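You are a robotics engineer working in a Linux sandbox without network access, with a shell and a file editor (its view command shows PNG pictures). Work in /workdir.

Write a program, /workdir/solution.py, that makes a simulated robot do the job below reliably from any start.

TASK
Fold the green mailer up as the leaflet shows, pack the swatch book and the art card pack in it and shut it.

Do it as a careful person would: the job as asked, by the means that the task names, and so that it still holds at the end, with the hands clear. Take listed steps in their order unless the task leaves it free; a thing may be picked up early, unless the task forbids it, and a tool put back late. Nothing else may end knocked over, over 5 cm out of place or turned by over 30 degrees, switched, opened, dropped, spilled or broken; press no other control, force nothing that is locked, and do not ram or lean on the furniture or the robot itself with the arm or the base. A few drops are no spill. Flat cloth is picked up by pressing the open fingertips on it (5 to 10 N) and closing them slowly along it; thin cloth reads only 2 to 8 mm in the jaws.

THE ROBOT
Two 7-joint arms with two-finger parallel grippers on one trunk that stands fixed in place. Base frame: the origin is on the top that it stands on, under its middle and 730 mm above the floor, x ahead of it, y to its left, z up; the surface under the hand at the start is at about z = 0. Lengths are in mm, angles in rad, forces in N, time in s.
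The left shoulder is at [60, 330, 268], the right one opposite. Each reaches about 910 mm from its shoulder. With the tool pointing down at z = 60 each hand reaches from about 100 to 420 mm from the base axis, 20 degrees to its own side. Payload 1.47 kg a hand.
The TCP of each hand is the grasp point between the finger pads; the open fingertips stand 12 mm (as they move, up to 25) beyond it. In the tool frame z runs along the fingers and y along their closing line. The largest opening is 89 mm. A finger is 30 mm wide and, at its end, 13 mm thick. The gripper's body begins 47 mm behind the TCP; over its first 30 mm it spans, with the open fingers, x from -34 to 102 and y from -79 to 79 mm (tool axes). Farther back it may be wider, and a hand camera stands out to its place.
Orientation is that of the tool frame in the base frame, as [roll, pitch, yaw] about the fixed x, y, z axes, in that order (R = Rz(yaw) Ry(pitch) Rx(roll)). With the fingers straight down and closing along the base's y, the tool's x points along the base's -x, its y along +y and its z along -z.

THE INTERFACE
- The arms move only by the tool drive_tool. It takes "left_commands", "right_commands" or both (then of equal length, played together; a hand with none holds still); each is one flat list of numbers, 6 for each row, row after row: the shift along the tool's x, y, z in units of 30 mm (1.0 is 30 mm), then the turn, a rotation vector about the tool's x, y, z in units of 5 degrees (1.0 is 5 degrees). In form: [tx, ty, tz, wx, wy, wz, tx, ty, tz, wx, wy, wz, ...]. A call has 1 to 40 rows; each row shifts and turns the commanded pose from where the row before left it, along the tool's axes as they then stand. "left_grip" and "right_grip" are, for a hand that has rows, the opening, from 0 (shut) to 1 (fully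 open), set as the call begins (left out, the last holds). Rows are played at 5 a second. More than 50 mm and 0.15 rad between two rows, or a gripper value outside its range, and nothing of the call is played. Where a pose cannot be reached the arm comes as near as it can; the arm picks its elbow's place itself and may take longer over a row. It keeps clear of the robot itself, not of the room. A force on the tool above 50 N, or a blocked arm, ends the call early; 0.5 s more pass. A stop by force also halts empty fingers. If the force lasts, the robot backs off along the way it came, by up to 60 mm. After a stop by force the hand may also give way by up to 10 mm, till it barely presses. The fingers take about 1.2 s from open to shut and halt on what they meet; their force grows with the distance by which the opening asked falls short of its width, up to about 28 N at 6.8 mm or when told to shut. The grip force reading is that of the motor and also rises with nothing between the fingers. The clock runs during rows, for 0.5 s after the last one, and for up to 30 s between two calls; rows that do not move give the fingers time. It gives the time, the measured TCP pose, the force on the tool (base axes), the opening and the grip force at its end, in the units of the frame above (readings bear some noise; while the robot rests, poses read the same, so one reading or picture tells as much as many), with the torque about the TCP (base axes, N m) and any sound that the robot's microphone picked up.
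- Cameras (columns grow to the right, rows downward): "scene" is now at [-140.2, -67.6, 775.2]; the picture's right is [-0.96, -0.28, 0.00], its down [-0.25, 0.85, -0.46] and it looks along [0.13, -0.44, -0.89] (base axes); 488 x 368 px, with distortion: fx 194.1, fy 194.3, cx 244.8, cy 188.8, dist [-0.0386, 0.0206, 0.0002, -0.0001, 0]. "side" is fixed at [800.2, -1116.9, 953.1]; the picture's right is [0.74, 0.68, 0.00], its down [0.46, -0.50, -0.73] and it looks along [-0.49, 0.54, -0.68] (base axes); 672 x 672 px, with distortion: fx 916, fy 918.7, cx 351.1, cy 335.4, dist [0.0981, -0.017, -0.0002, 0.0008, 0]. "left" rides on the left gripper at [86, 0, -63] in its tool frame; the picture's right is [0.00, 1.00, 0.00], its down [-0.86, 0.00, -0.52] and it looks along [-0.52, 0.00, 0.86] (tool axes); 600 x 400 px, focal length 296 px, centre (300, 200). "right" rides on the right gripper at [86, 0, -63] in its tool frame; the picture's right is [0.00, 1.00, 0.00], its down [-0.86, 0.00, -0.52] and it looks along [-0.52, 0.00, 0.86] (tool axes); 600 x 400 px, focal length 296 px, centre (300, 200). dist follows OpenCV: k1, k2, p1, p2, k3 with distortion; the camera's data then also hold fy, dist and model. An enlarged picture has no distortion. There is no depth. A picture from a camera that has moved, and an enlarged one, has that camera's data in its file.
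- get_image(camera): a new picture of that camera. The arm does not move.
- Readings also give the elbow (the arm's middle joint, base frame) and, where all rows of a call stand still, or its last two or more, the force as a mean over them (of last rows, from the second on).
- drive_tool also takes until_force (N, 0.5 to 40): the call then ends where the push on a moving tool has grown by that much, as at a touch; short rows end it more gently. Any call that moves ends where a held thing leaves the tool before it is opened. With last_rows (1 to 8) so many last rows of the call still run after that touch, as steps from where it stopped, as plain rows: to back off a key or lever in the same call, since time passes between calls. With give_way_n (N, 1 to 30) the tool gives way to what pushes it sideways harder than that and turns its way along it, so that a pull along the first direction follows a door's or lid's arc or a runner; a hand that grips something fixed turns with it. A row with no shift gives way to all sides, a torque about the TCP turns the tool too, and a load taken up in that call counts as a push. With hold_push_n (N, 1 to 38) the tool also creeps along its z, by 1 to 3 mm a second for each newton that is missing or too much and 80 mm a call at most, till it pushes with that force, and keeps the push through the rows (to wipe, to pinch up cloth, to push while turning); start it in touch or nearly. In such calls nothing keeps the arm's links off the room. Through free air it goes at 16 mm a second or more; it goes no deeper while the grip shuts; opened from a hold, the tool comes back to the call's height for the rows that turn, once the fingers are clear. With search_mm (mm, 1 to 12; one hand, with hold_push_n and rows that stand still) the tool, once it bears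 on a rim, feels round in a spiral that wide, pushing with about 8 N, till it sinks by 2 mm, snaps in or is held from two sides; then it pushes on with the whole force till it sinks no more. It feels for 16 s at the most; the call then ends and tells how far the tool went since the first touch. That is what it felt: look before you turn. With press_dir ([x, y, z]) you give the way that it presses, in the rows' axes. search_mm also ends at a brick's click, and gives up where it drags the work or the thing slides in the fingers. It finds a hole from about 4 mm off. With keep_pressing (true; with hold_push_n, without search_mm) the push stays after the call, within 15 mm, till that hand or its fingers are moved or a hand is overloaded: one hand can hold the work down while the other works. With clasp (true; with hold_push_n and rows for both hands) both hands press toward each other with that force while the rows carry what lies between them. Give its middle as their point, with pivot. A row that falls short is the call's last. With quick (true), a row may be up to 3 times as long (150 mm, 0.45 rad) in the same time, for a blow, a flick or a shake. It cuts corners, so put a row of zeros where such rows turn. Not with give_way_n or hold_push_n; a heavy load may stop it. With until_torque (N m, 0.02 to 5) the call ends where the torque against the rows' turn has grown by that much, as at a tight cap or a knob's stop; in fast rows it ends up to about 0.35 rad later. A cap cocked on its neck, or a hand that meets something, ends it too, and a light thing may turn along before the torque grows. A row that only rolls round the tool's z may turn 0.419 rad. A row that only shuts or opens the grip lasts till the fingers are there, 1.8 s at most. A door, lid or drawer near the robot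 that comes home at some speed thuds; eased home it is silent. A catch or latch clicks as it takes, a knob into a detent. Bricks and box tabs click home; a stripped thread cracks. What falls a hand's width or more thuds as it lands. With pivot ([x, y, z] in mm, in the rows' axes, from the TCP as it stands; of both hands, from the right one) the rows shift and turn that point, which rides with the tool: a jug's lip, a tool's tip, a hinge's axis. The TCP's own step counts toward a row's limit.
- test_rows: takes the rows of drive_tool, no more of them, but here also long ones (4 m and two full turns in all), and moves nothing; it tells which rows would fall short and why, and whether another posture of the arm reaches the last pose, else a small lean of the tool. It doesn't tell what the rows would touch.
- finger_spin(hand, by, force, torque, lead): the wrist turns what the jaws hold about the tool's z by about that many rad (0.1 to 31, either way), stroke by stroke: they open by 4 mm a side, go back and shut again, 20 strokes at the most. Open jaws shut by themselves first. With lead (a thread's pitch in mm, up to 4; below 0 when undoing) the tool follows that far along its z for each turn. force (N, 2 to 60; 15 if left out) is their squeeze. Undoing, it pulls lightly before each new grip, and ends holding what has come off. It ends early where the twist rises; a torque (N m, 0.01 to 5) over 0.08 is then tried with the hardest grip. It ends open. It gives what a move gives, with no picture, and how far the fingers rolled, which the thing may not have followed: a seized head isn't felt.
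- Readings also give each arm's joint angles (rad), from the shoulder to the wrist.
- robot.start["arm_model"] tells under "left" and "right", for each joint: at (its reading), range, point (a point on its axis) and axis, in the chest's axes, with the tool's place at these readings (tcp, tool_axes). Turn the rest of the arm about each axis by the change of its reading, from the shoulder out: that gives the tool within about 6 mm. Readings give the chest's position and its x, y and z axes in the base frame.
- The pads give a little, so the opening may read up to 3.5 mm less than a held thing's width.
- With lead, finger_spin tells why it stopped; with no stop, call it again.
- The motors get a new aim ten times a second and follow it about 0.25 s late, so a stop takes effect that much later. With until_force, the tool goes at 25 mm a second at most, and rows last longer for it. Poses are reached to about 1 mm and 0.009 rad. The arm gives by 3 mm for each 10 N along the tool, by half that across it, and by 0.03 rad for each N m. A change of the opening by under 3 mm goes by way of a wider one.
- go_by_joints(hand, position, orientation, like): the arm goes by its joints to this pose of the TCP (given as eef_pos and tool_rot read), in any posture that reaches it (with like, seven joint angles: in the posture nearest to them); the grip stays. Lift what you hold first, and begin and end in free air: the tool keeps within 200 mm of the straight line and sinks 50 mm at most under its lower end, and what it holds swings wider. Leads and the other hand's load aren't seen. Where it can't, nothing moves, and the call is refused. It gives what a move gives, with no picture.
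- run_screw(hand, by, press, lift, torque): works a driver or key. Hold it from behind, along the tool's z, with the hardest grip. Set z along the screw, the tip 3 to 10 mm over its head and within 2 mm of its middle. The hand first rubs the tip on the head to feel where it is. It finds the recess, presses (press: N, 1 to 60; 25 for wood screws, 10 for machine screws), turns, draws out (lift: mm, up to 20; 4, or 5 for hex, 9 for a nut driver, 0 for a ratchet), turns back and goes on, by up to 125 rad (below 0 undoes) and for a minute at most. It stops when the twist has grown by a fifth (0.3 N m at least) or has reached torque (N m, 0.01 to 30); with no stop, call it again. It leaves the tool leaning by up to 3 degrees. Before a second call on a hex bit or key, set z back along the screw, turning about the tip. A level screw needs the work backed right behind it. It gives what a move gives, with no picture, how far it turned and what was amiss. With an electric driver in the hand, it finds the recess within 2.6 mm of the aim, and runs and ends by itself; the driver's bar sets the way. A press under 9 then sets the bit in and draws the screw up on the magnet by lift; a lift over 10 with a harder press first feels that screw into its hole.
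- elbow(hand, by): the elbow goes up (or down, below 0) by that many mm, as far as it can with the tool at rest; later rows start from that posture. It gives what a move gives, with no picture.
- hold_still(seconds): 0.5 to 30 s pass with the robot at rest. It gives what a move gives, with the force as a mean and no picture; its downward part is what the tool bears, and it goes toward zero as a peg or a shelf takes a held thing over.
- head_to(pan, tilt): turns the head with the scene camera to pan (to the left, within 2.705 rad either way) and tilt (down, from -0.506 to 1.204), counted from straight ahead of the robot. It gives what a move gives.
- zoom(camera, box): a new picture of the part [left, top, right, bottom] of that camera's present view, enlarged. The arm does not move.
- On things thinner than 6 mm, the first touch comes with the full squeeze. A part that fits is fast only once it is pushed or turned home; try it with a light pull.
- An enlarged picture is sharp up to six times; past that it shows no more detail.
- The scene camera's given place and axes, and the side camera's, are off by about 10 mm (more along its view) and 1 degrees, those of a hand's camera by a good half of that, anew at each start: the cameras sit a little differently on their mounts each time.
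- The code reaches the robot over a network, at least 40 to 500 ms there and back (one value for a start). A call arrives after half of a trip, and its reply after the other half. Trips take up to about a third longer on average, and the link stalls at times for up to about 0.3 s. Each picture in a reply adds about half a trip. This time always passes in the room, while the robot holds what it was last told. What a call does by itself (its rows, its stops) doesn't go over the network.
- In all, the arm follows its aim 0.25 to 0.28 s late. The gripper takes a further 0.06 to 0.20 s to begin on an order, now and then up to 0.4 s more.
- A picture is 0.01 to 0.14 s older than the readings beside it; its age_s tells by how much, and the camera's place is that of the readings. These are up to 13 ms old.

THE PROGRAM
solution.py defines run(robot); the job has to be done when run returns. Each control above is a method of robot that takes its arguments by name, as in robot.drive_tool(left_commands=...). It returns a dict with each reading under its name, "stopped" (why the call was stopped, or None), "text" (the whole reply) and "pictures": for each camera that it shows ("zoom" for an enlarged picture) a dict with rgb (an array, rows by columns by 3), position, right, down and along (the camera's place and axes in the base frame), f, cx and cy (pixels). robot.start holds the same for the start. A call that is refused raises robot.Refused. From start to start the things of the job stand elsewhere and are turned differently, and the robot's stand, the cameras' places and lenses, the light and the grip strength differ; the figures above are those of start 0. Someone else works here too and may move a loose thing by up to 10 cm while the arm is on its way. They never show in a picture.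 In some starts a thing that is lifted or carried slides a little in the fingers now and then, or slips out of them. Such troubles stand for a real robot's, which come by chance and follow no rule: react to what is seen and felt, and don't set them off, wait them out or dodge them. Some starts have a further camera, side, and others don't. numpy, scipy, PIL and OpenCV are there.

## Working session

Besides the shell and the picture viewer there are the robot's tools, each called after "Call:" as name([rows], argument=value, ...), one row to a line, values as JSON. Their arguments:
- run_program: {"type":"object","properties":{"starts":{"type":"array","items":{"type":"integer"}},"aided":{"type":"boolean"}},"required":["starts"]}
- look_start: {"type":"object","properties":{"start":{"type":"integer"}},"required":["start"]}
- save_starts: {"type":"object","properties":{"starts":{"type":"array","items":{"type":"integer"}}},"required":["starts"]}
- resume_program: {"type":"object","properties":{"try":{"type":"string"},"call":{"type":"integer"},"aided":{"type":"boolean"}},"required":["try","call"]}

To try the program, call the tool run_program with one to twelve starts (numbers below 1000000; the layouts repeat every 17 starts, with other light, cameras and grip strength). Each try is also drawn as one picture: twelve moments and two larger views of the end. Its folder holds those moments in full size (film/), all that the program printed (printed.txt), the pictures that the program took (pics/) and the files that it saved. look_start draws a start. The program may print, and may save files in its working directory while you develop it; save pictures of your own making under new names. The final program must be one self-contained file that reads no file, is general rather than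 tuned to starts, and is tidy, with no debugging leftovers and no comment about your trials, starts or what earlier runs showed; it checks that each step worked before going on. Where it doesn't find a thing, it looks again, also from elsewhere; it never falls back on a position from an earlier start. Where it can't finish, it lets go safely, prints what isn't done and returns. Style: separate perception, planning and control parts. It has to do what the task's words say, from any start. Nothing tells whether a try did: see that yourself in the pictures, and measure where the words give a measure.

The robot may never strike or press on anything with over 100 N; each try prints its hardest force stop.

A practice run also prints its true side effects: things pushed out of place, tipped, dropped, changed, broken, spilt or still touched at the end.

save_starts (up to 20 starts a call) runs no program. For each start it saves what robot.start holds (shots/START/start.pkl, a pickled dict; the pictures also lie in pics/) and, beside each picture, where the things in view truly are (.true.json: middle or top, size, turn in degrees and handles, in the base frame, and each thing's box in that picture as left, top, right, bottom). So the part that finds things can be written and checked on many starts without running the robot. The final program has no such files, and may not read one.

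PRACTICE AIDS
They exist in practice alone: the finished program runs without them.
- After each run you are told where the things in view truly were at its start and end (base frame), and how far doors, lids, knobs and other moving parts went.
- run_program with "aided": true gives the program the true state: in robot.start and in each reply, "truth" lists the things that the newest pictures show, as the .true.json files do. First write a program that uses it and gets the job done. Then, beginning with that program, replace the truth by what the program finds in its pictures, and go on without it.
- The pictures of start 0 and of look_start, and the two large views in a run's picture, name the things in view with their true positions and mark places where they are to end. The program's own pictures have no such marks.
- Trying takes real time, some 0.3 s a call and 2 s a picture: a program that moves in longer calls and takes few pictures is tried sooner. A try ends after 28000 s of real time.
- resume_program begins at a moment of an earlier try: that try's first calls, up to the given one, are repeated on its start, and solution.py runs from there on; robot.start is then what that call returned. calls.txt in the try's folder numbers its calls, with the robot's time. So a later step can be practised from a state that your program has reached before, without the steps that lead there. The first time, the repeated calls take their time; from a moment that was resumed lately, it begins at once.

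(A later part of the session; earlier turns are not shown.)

```bash
cd /workdir && ls && wc -l src/*.py && cat mk
```

```text
L.py
dev.py
dv
ev.py
exp.py
lg
lib0.py
lib1.py
lib2.py
lib3.py
lib4.py
lib5.py
lib6.py
mk
model.py
mont.py
pics
pr
runs
s1.py
seq.py
shots
solution.py
src
src_076
start0
sw.py
t1.py
t2.py
t3.py
t4.py
t5.py
t6.py
t7.py
t8.py
tab.py
v
  120 src/00_geometry.py
  216 src/10_models.py
   91 src/20_views.py
  143 src/22_mailer_sight.py
  230 src/30_postures.py
  296 src/32_ways.py
  197 src/34_layout.py
  151 src/40_body.py
   36 src/42_sight.py
  164 src/44_hands.py
  310 src/50_steps.py
 1954 total
cat src/*.py "$@" > solution.py
```

```bash
cd /workdir && cat src/00_geometry.py src/10_models.py
```

```text
"""Fold the green mailer, pack the swatch book and the art card pack in it, and shut it.

Parts: geometry, models, perception, planning, control, and the job itself.
Lengths are in mm and angles in degrees, joint angles in rad. Poses are 4 x 4 matrices.
An arm or a side of the box is +1 (left) or -1 (right).
"""
from contextlib import suppress
from dataclasses import dataclass, field, replace
from functools import partial
from itertools import product

import cv2
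import numpy as np
from numpy.linalg import inv, norm
from scipy.spatial.transform import Rotation


class Trouble(Exception):
    """A step could not be planned or did not go as planned."""


# ======================================================================================
# Geometry
# ======================================================================================

X, Y, Z = np.eye(3)


def unit(v):
    return np.asarray(v, float) / norm(v)


def turn(axis, angle):
    return Rotation.from_rotvec(np.asarray(axis, float) * np.radians(angle)).as_matrix()


def heading(angle):
    return np.array([np.cos(np.radians(angle)), np.sin(np.radians(angle)), 0.0])


def bearing(v):
    return np.degrees(np.arctan2(v[1], v[0]))


def wrap(angle, period=360):
    return (angle + period / 2) % period - period / 2


def pose(axes=np.eye(3), position=(0, 0, 0)):
    out = np.eye(4)
    out[:3, :3], out[:3, 3] = axes, position
    return out


def flat_pose(x, y, yaw):
    return pose(turn(Z, yaw), (x, y, 0))


def turn_about(point, axis, angle):
    axes = turn(axis, angle)
    return pose(axes, point - axes @ point)


def moved(frame, shift):
    return pose(frame[:3, :3], frame[:3, 3] + shift)


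def placed(axes, point, feature):
    """The pose with these axes that brings its own point `feature` to `point`."""
    return pose(axes, np.asarray(point, float) - axes @ np.asarray(feature, float))


def apply(frame, points):
    return np.asarray(points, float) @ frame[:3, :3].T + frame[:3, 3]


def axes_from(z, y):
    z = unit(z)
    y = unit(y - z * np.dot(y, z))
    return np.column_stack([np.cross(y, z), y, z])


def difference(a, b):
    """Shift (base axes) and rotation vector (a's axes) that lead from pose a to pose b."""
    return b[:3, 3] - a[:3, 3], Rotation.from_matrix(a[:3, :3].T @ b[:3, :3]).as_rotvec()


def apart(a, b):
    """How far two poses are from each other, with a turn counted at an arm of 100 mm."""
    shift, spin = difference(a, b)
    return norm(shift) + 100 * norm(spin)


def subdivided(way, step, angle):
    """The way with poses put in between, at most `step` mm and `angle` rad apart."""
    out = [way[0]]
    for a, b in zip(way, way[1:]):
        shift, spin = difference(a, b)
        n = max(1, int(np.ceil(max(norm(shift) / step, norm(spin) / angle) - 1e-6)))
        parts = np.arange(1, n + 1)[:, None] / n
        spins = Rotation.from_rotvec(parts * spin).as_matrix()
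        out += [pose(a[:3, :3] @ r, a[:3, 3] + k * shift) for r, k in zip(spins, parts)]
    return out


def segment_distance(points, a, b):
    along = np.clip((points - a) @ (b - a) / np.dot(b - a, b - a), 0, 1)
    return norm(points - a - along[..., None] * (b - a), axis=-1)


def block_corners(block):
    return np.array(list(product(block[0:2], block[2:4], block[4:6])), float)


def block_distance(points, blocks):
    """Signed distance of each point to the nearest block (x0, x1, y0, y1, z0, z1)."""
    out = np.maximum(blocks[:, 0::2] - points[..., None, :], points[..., None, :] - blocks[:, 1::2])
    return (norm(np.maximum(out, 0), axis=-1) + np.minimum(out.max(-1), 0)).min(-1)


# ======================================================================================
# Models: the robot
# ======================================================================================

ARM_NAME = {1: "left", -1: "right"}
LINKS = np.array([[0, 0, 0], [0, 0, 0], [0, 0, 293], [52.5, 0, 0], [-77.5, 0, 342.5],
                  [0, 0, 0], [-76, 0, 97]], float)
FLANGE_TO_TCP = 149.8
JOINT_LOW = np.array([-3.054, -2.024, -3.054, -0.052, -3.054, -1.658, -3.054])
JOINT_HIGH = np.array([3.054, 2.059, 3.054, 3.159, 3.054, 3.106, 3.054])
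FULL_OPENING = 89.0
HAND_CAMERA = np.array([86.0, 0, -63])
MAST = [(np.array([0.0, 0, 0]), np.array([0.0, 0, 55]), 47),
        (np.array([-65.0, 0, 78]), np.array([52.0, 0, 78]), 34),
        (np.array([10.0, 0, 90]), np.array([-150.0, 0, 700]), 22)]


def shoulder(arm):
    return np.array([60.0, 330.0 * arm, 268.0])


def column(arm):
    """The fixed post under a shoulder as a capsule."""
    return shoulder(arm) * [1, 1, 0], shoulder(arm), 63


def kinematics(arm, joints):
    """Tool axes, TCP, joint axes and joint points for a batch of postures (n x 7)."""
    n = len(joints)
    axes, point = np.tile(np.eye(3), (n, 1, 1)), np.tile(shoulder(arm), (n, 1))
    joint_axes, joint_points = np.empty((n, 7, 3)), np.empty((n, 7, 3))
    cos, sin = np.cos(joints)[..., None], np.sin(joints)[..., None]
    for i in range(7):
        point = point + axes @ LINKS[i]
        a, b, about, sign = (2, 0, 1, 1) if i % 2 else (0, 1, 2, -arm)
        joint_axes[:, i], joint_points[:, i] = sign * axes[:, :, about], point
        u, v = axes[:, :, a].copy(), axes[:, :, b].copy()
        axes[:, :, a] = cos[:, i] * u + sign * sin[:, i] * v
        axes[:, :, b] = cos[:, i] * v - sign * sin[:, i] * u
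    return axes * [-1, -1, 1], point + axes[:, :, 2] * FLANGE_TO_TCP, joint_axes, joint_points


def arm_balls(arm, joints):
    """Centres (n x k x 3) and radii of balls that fill an arm from shoulder to palm."""
    axes, tcp, joint_axes, points = kinematics(arm, joints)
    side, tool = -arm * joint_axes, axes[:, :, 2]
    forearm = points[:, 5] - 250 * side[:, 4]
    spine = [(points[:, 1], 0, 0), (points[:, 1] + 75 * side[:, 1], 72, 1),
             (points[:, 1] + 130 * side[:, 2], 58, 2), (points[:, 2] - 80 * side[:, 2], 55, 2),
             (points[:, 3] + 50 * side[:, 3], 52, 2), (points[:, 3] - 70 * side[:, 3], 50, 3),
             (forearm - 50 * side[:, 3], 50, 3), (forearm + 90 * side[:, 4], 48, 2),
             (points[:, 5] - 70 * side[:, 5] - 70 * side[:, 4], 40, 3), (points[:, 5] - 60 * side[:, 5], 42, 2),
             (points[:, 5] + 35 * side[:, 5], 48, 2), (points[:, 6] - 100 * tool, 46, 2), (tcp - 105 * tool, 48, 4)]
    centres, radii = [], []
    for (a, _, _), (b, radius, count) in zip(spine, spine[1:]):
        centres += [a + k / count * (b - a) for k in range(1, count + 1)]
        radii += [radius] * count
    return np.stack(centres, 1), np.array(radii, float)


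def tip_length(opening):
    """How far the fingertips stand beyond the TCP."""
    return np.sqrt(55 ** 2 - (opening / 2 - 8.985) ** 2) - 29.84


TIP = tip_length(0)


def hand_blocks(opening):
    """The gripper with its camera as blocks in the tool frame."""
    t, o = tip_length(opening), opening / 2
    blocks = [[-22, 28, -51, 51, -100, -47], [-31, 36, -52, 52, -165, -100], [-56, -30, -15, 15, -124, -80],
              [70, 108, -15, 15, -100, -50], [31, 80, -8, 8, -130, -85]]
    finger = [(16, o, o + 6.3, t - 40, t), (8, o, o + 13, t - 40, t - 8), (14, o, o + 16, t - 55, t - 40),
              (14, o + 4, o + 30, t - 68, t - 54), (7, 64, 85, -76, -44), (7, 50, 70, -90, -72)]
    for side, (x, y0, y1, z0, z1) in product((1, -1), finger):
        blocks.append([-x, x, *sorted((side * y0, side * y1)), z0, z1])
    return np.array(blocks, float)


def hand_balls(axes, tcp, opening):
    """Centres (n x k x 3) and radii of balls that fill the gripper at n poses."""
    t, o = tip_length(opening), opening / 2
    balls = [(0, 0, -75, 42), (-40, 0, -100, 24), (55, 0, -105, 20), (89, 0, -75, 28)]
    for side in (1, -1):
        balls += [(0, side * (o + 3), t - 14, 15), (0, side * (o + 8), t - 45, 18), (0, side * 62, -62, 24)]
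    balls = np.array(balls)
    return balls[:, :3] @ axes.transpose(0, 2, 1) + tcp[:, None], balls[:, 3]


def all_balls(arm, joints, opening):
    """Centres and radii of the balls that fill an arm and its hand in one posture."""
    parts = arm_balls(arm, joints[None]), hand_balls(*kinematics(arm, joints[None])[:2], opening)
    return np.vstack([centres[0] for centres, _ in parts]), np.concatenate([radii for _, radii in parts])


# ======================================================================================
# Models: the mailer and the things that go in it
# ======================================================================================
# The mailer's frame lies under the middle of its base: x along the long side, y toward
# the lid. Each panel is described where it lies in the flat blank.

CARD = 3.0
HALF_LENGTH, HALF_DEPTH = 88.3, 54.0
FRONT_EDGE, LID_CREASE, TUCK_CREASE, TUCK_EDGE = -114.0, 115.2, 219.5, 274.0
EAR_CREASE, WING_CREASE, FLAP_EDGE = 84.8, 77.0, 217.4
BLANK_MIDDLE = np.array([0.0, 45, 0])
SIDE_PANELS = ("outer", "top", "inner")

# Each thing's frame lies under its middle, with x along its long side.
ITEMS = ("swatch book", "art card pack")
ITEM_SIZE = np.array([92.0, 53.0, 17.5])
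ITEM_POINTS = np.array(list(product(np.linspace(-0.5, 0.5, 7), np.linspace(-0.5, 0.5, 4), (0, 1)))) * ITEM_SIZE


@dataclass
class Panel:
    parent: str
    hinge: np.ndarray
    axis: np.ndarray
    outline: np.ndarray

    def samples(self, step):
        """Points that cover the panel's middle plane, its rim included."""
        low, high = self.outline.min(0), self.outline.max(0)
        contour = self.outline.astype(np.float32)
        points = [p for p in product(np.arange(low[0], high[0], step), np.arange(low[1], high[1], step))
                  if cv2.pointPolygonTest(contour, p, False) > 0]
        for a, b in zip(self.outline, np.roll(self.outline, -1, 0)):
            points += list(np.linspace(a, b, int(norm(b - a) / step) + 1, endpoint=False))
        return np.column_stack([points, np.full(len(points), CARD / 2)])


def sided(name, side):
    return f"{name} {ARM_NAME[side]}"


def make_panels():
    """The panels, parents first, with outlines that run counter-clockwise."""
    def panel(parent, hinge, axis, outline):
        outline = np.array(outline, float)
        if cv2.contourArea(outline.astype(np.float32), True) < 0:
            outline = outline[::-1]
        return Panel(parent, np.array([*hinge, CARD / 2]), axis, outline)

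    def symmetric(half, flip):
        return half + [tuple(np.multiply(p, flip)) for p in half[::-1]]

    def across(*half):
        return symmetric(list(half), (-1, 1))

    panels = {
        "base": panel("", (0, 0), X, across((HALF_LENGTH, -HALF_DEPTH), (HALF_LENGTH, HALF_DEPTH))),
        "front": panel("base", (0, -HALF_DEPTH), -X, across(
            (EAR_CREASE, -HALF_DEPTH), (EAR_CREASE, FRONT_EDGE), (10, FRONT_EDGE), (8.5, -108.5), (3.5, -104.5))),
        "back": panel("base", (0, HALF_DEPTH), X, across((EAR_CREASE, HALF_DEPTH), (EAR_CREASE, LID_CREASE))),
        "lid": panel("back", (0, LID_CREASE), X, across((WING_CREASE, LID_CREASE), (WING_CREASE, TUCK_CREASE))),
        "tuck": panel("lid", (0, TUCK_CREASE), X, across((72.5, TUCK_CREASE), (72.5, 254), (67, 268), (53, TUCK_EDGE))),
    }
    ear = [(EAR_CREASE, 56), (133.5, 56), (133.5, 97.5), (109.3, 110.5), (EAR_CREASE, 113)]
    wing = [(WING_CREASE, 117), (88, 119), (100, 126), (116, 141), (128, 161), (128, 194), (WING_CREASE, 212)]
    inner = [(156.1, 51), (213.5, 48), (213.5, 38), (FLAP_EDGE, 38), (FLAP_EDGE, 18), (213.5, 18)]
    for side in (1, -1):
        for name, parent, outline in (
                ("back ear", "back", ear),
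                ("front ear", "front", [(x, -y) for x, y in ear]),
                ("wing", "lid", wing),
                ("outer", "base", symmetric([(HALF_LENGTH, HALF_DEPTH), (149.3, HALF_DEPTH)], (1, -1))),
                ("top", sided("outer", side), symmetric([(149.3, 51), (156.1, 51)], (1, -1))),
                ("inner", sided("top", side), symmetric(inner, (1, -1)))):
            panels[sided(name, side)] = panel(parent, (side * outline[0][0], 0), -side * Y,
                                              [(side * x, y) for x, y in outline])
    return panels


PANELS = make_panels()
FOLDS = list(PANELS)[1:]
PANEL_POINTS = {name: panel.samples(12) for name, panel in PANELS.items()}
BLANK_POINTS = np.vstack([panel.samples(25) for panel in PANELS.values()])


def panel_frame(name, folds):
    """Takes a panel from its place in the flat blank to its place at these folds."""
    panel = PANELS[name]
    if not panel.parent:
        return np.eye(4)
    return panel_frame(panel.parent, folds) @ turn_about(panel.hinge, panel.axis, folds.get(name, 0))


@dataclass
class Mailer:
    frame: np.ndarray
    folds: dict = field(default_factory=lambda: dict.fromkeys(FOLDS, 0.0))

    @property
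    def centre(self):
        return self.frame[:3, 3]

    @property
    def yaw(self):
        return bearing(self.frame[:3, 0])

    def folded(self, folds):
        return Mailer(self.frame, {**self.folds, **folds})

    def frames(self):
        out = {}
        for name, panel in PANELS.items():
            out[name] = (out[panel.parent] @ turn_about(panel.hinge, panel.axis, self.folds[name])
                         if panel.parent else self.frame)
        return out

    def points(self):
        return np.vstack([apply(frame, PANEL_POINTS[name]) for name, frame in self.frames().items()])
```

```bash
cd /workdir && cat src/20_views.py src/22_mailer_sight.py
```

```text
# ======================================================================================
# Perception: pictures
# ======================================================================================

GREEN = 0.045


def small_motion(vector):
    """A shift in mm and a rotation vector in degrees as a pose."""
    return pose(Rotation.from_rotvec(np.radians(vector[3:])).as_matrix(), vector[:3])


def sample(image, pixels):
    """The image's values at any array of pixel places; nan outside it."""
    flat = pixels.reshape(-1, 2).astype(np.float32)
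    padded = np.vstack([flat, np.zeros((-len(flat) % 256 or 256, 2), np.float32)]).reshape(-1, 256, 2)
    values = cv2.remap(image, padded, None, cv2.INTER_LINEAR, borderMode=cv2.BORDER_CONSTANT,
                       borderValue=(np.nan,) * 4)
    return values.reshape(-1, *image.shape[2:])[:len(flat)].reshape(pixels.shape[:-1] + image.shape[2:])


def fill(image, polygon, value=1):
    cv2.fillPoly(image, [np.round(np.clip(polygon, -5000, 5000) * 16).astype(np.int32)], value, shift=4)


class View:
    """One picture without distortion, with its camera's place and what of the robot stands in it."""

    def __init__(self, camera, picture, mounts, balls, blocks):
        self.camera, self.mounts = camera, mounts
        self.rgb = np.asarray(picture["rgb"], np.float32)
        self.stated = pose(np.column_stack([picture[k] for k in ("right", "down", "along")]), picture["position"])
        self.focal, self.middle = picture["f"], np.array([picture["cx"], picture["cy"]]) - 0.5
        self.refresh()
        red, green, blue = cv2.split(cv2.GaussianBlur(self.rgb, (0, 0), 0.8))
        self.green = (green - np.maximum(red, blue)) / (red + green + blue + 40)
        self.robot_depth = self.draw_robot(balls, blocks)

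    def refresh(self):
        """Takes over what is known by now of how the camera sits on its mount."""
        self.frame = self.stated @ small_motion(self.mounts[self.camera])

    @property
    def place(self):
        return self.frame[:3, 3]

    @property
    def shape(self):
        return self.rgb.shape[:2]

    def local(self, points):
        return (points - self.place) @ self.frame[:3, :3]

    def project(self, points):
        local = self.local(points)
        return local[..., :2] / np.maximum(local[..., 2:], 5) * self.focal + self.middle

    def on_level(self, pixels, height):
        """Where the rays through pixels meet a level plane."""
        flat = (np.asarray(pixels, float) - self.middle) / self.focal
        rays = np.concatenate([flat, np.ones_like(flat[..., :1])], -1) @ self.frame[:3, :3].T
        return self.place + rays * (height - self.place[2]) / np.minimum(rays[..., 2:], -1e-3)

    def shows(self, points):
        pixels = self.project(points)
        return ((pixels > 2) & (pixels < np.array(self.shape[::-1]) - 3)).all(-1) & (self.local(points)[..., 2] > 40)

    def draw_robot(self, balls, blocks):
        """For each pixel, how far off the nearest part of the robot is that may cover it."""
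        ring = np.array([heading(a) for a in range(0, 360, 30)])
        shapes = list(blocks)
        for centre, radius in zip(*balls):
            ray = centre - self.place
            if norm(ray) > radius + 40:
                shapes.append(centre + 1.12 * (radius + 4) * ring @ axes_from(ray, [0.1, 0.7, 0.7] * np.ones(3)).T)
        depth = np.full(self.shape, np.inf, np.float32)
        for shape in sorted(shapes, key=lambda points: -norm(points.mean(0) - self.place)):
            if self.local(shape)[:, 2].min() > 8:
                hull = cv2.convexHull(self.project(shape).astype(np.float32))[:, 0]
                fill(depth, hull, float(norm(shape.mean(0) - self.place)))
        return cv2.erode(depth, np.ones((9, 9), np.uint8))

    def evidence(self, point, covers=()):
        """+1 where the picture is green, -1 where it is not, 0 where things near `point` may be hidden."""
        out = np.where(self.robot_depth < norm(point - self.place) + 130, 0, -1).astype(np.float32)
        for corners in covers:
            fill(out, cv2.convexHull(self.project(corners).astype(np.float32))[:, 0], 0)
        out[self.green > GREEN] = 1
        return out


# ======================================================================================
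# Perception: the mailer
# ======================================================================================

def find_blank(views):
    """The flat blank from its green outline anywhere on the table, and the share of it that shows."""
    step, half = 6.0, 54
    xs, ys = np.arange(-380, 760, step), np.arange(-1000, 1000, step)
    grid = np.stack([*np.meshgrid(xs, ys), np.full((len(ys), len(xs)), CARD)], -1)
    votes = np.zeros(grid.shape[:2], np.float32)
    for view in views:
        votes += np.nan_to_num(sample(view.evidence(np.array([600.0, 0, -200])), view.project(grid))) * view.shows(grid)
    votes = np.clip(votes, -1, 1)
    best = (-np.inf, None)
    for yaw in range(0, 360, 4):
        shape = np.zeros((2 * half + 1,) * 2, np.float32)
        for panel in PANELS.values():
            fill(shape, panel.outline @ turn(Z, yaw)[:2, :2].T / step + half)
        rim = cv2.dilate(shape, np.ones((9, 9), np.uint8)) - shape
        scores = cv2.matchTemplate(votes, shape - rim * 0.7, cv2.TM_CCORR) / (shape.sum() + 0.7 * rim.sum())
        row, col = np.unravel_index(scores.argmax(), scores.shape)
        if scores[row, col] > best[0]:
            best = (scores[row, col], flat_pose(xs[col + half], ys[row + half], yaw))
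    return Mailer(best[1]), best[0]


def rim_points(panel, step=4.0):
    """Points along a panel's outline, and for each a point 1 mm further along."""
    points, ahead = [], []
    for a, b in zip(panel.outline, np.roll(panel.outline, -1, 0)):
        n = int(norm(b - a) / step)
        for k in np.arange(1, n) / max(n, 1):
            points.append(a + k * (b - a))
            ahead.append(points[-1] + unit(b - a))
    return np.array([points, ahead])


RIMS = {name: rim_points(panel) for name, panel in PANELS.items()}


def lineage(name):
    """A panel's fold and the folds that carry it."""
    return [name] + lineage(PANELS[name].parent) if PANELS[name].parent else []


def facing(view, frame, flat):
    """Points of a panel on the face that the view sees, and +1 if that is the inner face."""
    inner = (view.place - frame[:3, 3]) @ frame[:3, 2] > CARD / 2
    return flat @ frame[:3, :2].T + frame[:3, 3] + frame[:3, 2] * CARD * inner, 1 if inner else -1


def silhouette(view, frames, shrink=1, canvas=None):
    if canvas is None:
        canvas = np.zeros([n // shrink for n in view.shape], np.float32)
    for name, frame in frames.items():
        fill(canvas, (view.project(facing(view, frame, PANELS[name].outline)[0]) + 0.5) / shrink - 0.5)
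    return canvas


def outline_in_view(view, frames):
    """The rim points at which green should end in the picture: places, pixels, normals, panels."""
    found = []
    for index, (name, frame) in enumerate(frames.items()):
        points, sense = facing(view, frame, RIMS[name])
        pixels = view.project(points)
        along = pixels[1] - pixels[0]
        normals = sense * np.column_stack([-along[:, 1], along[:, 0]]) / (norm(along, axis=1)[:, None] + 1e-9)
        found.append((points[0], pixels[0], normals, np.full(len(normals), index)))
    points, pixels, normals, panels = (np.concatenate(part) for part in zip(*found))
    cover = sample(silhouette(view, frames), pixels[:, None] + normals[:, None] * [[-2.5], [2.5], [5]])
    keep = view.shows(points) & (cover[:, 0] > 0.9) & (cover[:, 1:] < 0.1).all(1)
    return points[keep], pixels[keep], normals[keep], panels[keep]


def green_edges(view, evidence, pixels, normals, reach):
    """How far along each normal green really ends, within `reach` pixels; nan where it does not show."""
    offsets = np.arange(-reach - 3.0, reach + 3.5)
    profile = np.nan_to_num(sample(evidence, pixels[:, None] + normals[:, None] * offsets[:, None]))
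    inside = (profile[:, :-5] > 0.5) & (profile[:, 1:-4] > 0.5) & (profile[:, 2:-3] > 0)
    outside = (profile[:, 3:-2] <= 0) & (profile[:, 4:-1] < -0.5) & (profile[:, 5:] < -0.5)
    places = offsets[2:-3] + 0.5
    distance = np.where(inside & outside, np.abs(places), np.inf)
    rough = places[distance.argmin(1)]
    fine = rough[:, None] + np.arange(-2.5, 2.6, 0.5)
    red = sample(view.rgb, pixels[:, None] + normals[:, None] * fine[..., None])[..., 0]
    rise = np.maximum(np.nan_to_num(np.diff(red, axis=1)), 0) ** 2 + 0.5
    exact = (rise * (fine[:, 1:] - 0.25)).sum(1) / rise.sum(1)
    return np.where(np.isfinite(distance.min(1)), exact, np.nan)


def edge_effects(view, mailer, frames, points, normals, panels):
    """Pixels that each edge moves along its normal per unit of pose, of folds and of the camera's seat."""
    local = view.local(points)
    slope = np.column_stack([normals, -(normals * local[:, :2]).sum(1) / local[:, 2]]) * view.focal / local[:, 2:]
    pull = slope @ view.frame[:3, :3].T

    def turning(axis, through):
        return np.radians((pull * np.cross(axis, points - through)).sum(1))

    columns = [pull[:, 0], pull[:, 1], turning(Z, mailer.centre)]
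    for name in FOLDS:
        carried = np.array([name in lineage(other) for other in PANELS])[panels]
        columns.append(carried * turning(frames[name][:3, :3] @ PANELS[name].axis,
                                         apply(frames[name], PANELS[name].hinge)))
    return np.column_stack(columns), np.hstack([-slope, np.radians(np.cross(slope, local))])


def fit_mailer(views, guess, doubt, covers=(), reaches=(16, 12, 8, 6, 4, 3), seat_doubt=None):
    """Pulls a guess onto the green edges in the views.

    `doubt` is how far off x, y, yaw and each fold may be. With `seat_doubt`, which tells the
    same for each camera's seat on its mount, the seats are corrected too."""
    cameras = list(seat_doubt or ())
    mounts = views[0].mounts
    first = np.concatenate([[*guess.centre[:2], guess.yaw], [guess.folds[name] for name in FOLDS]]
                           + [mounts[camera] for camera in cameras])
    spread = np.concatenate([doubt] + [seat_doubt[camera] for camera in cameras])
    evidence = [view.evidence(guess.centre, covers) for view in views]
    state, mailer, own = first.copy(), guess, len(doubt)
    for reach in reaches:
        frames = mailer.frames()
        normal, pull = np.diag(spread ** -2.0), (first - state) / spread ** 2
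        for view, seen in zip(views, evidence):
            points, pixels, normals, panels = outline_in_view(view, frames)
            miss = green_edges(view, seen, pixels, normals, reach)
            ok = np.isfinite(miss)
            effects = np.zeros((ok.sum(), len(state)))
            effects[:, :own], seat = edge_effects(view, mailer, frames, points[ok], normals[ok], panels[ok])
            if view.camera in cameras:
                at = own + 6 * cameras.index(view.camera)
                effects[:, at:at + 6] = seat
            weights = 0.25 / (1 + (3 * miss[ok] / reach) ** 2)
            normal += effects.T @ (effects * weights[:, None])
            pull += effects.T @ (weights * miss[ok])
        state += np.linalg.solve(normal, pull)
        mailer = Mailer(flat_pose(*state[:3]), dict(zip(FOLDS, state[3:own])))
        for k, camera in enumerate(cameras):
            mounts[camera] = state[own + 6 * k:own + 6 * k + 6].copy()
        for view in views:
            view.refresh()
    return mailer
```

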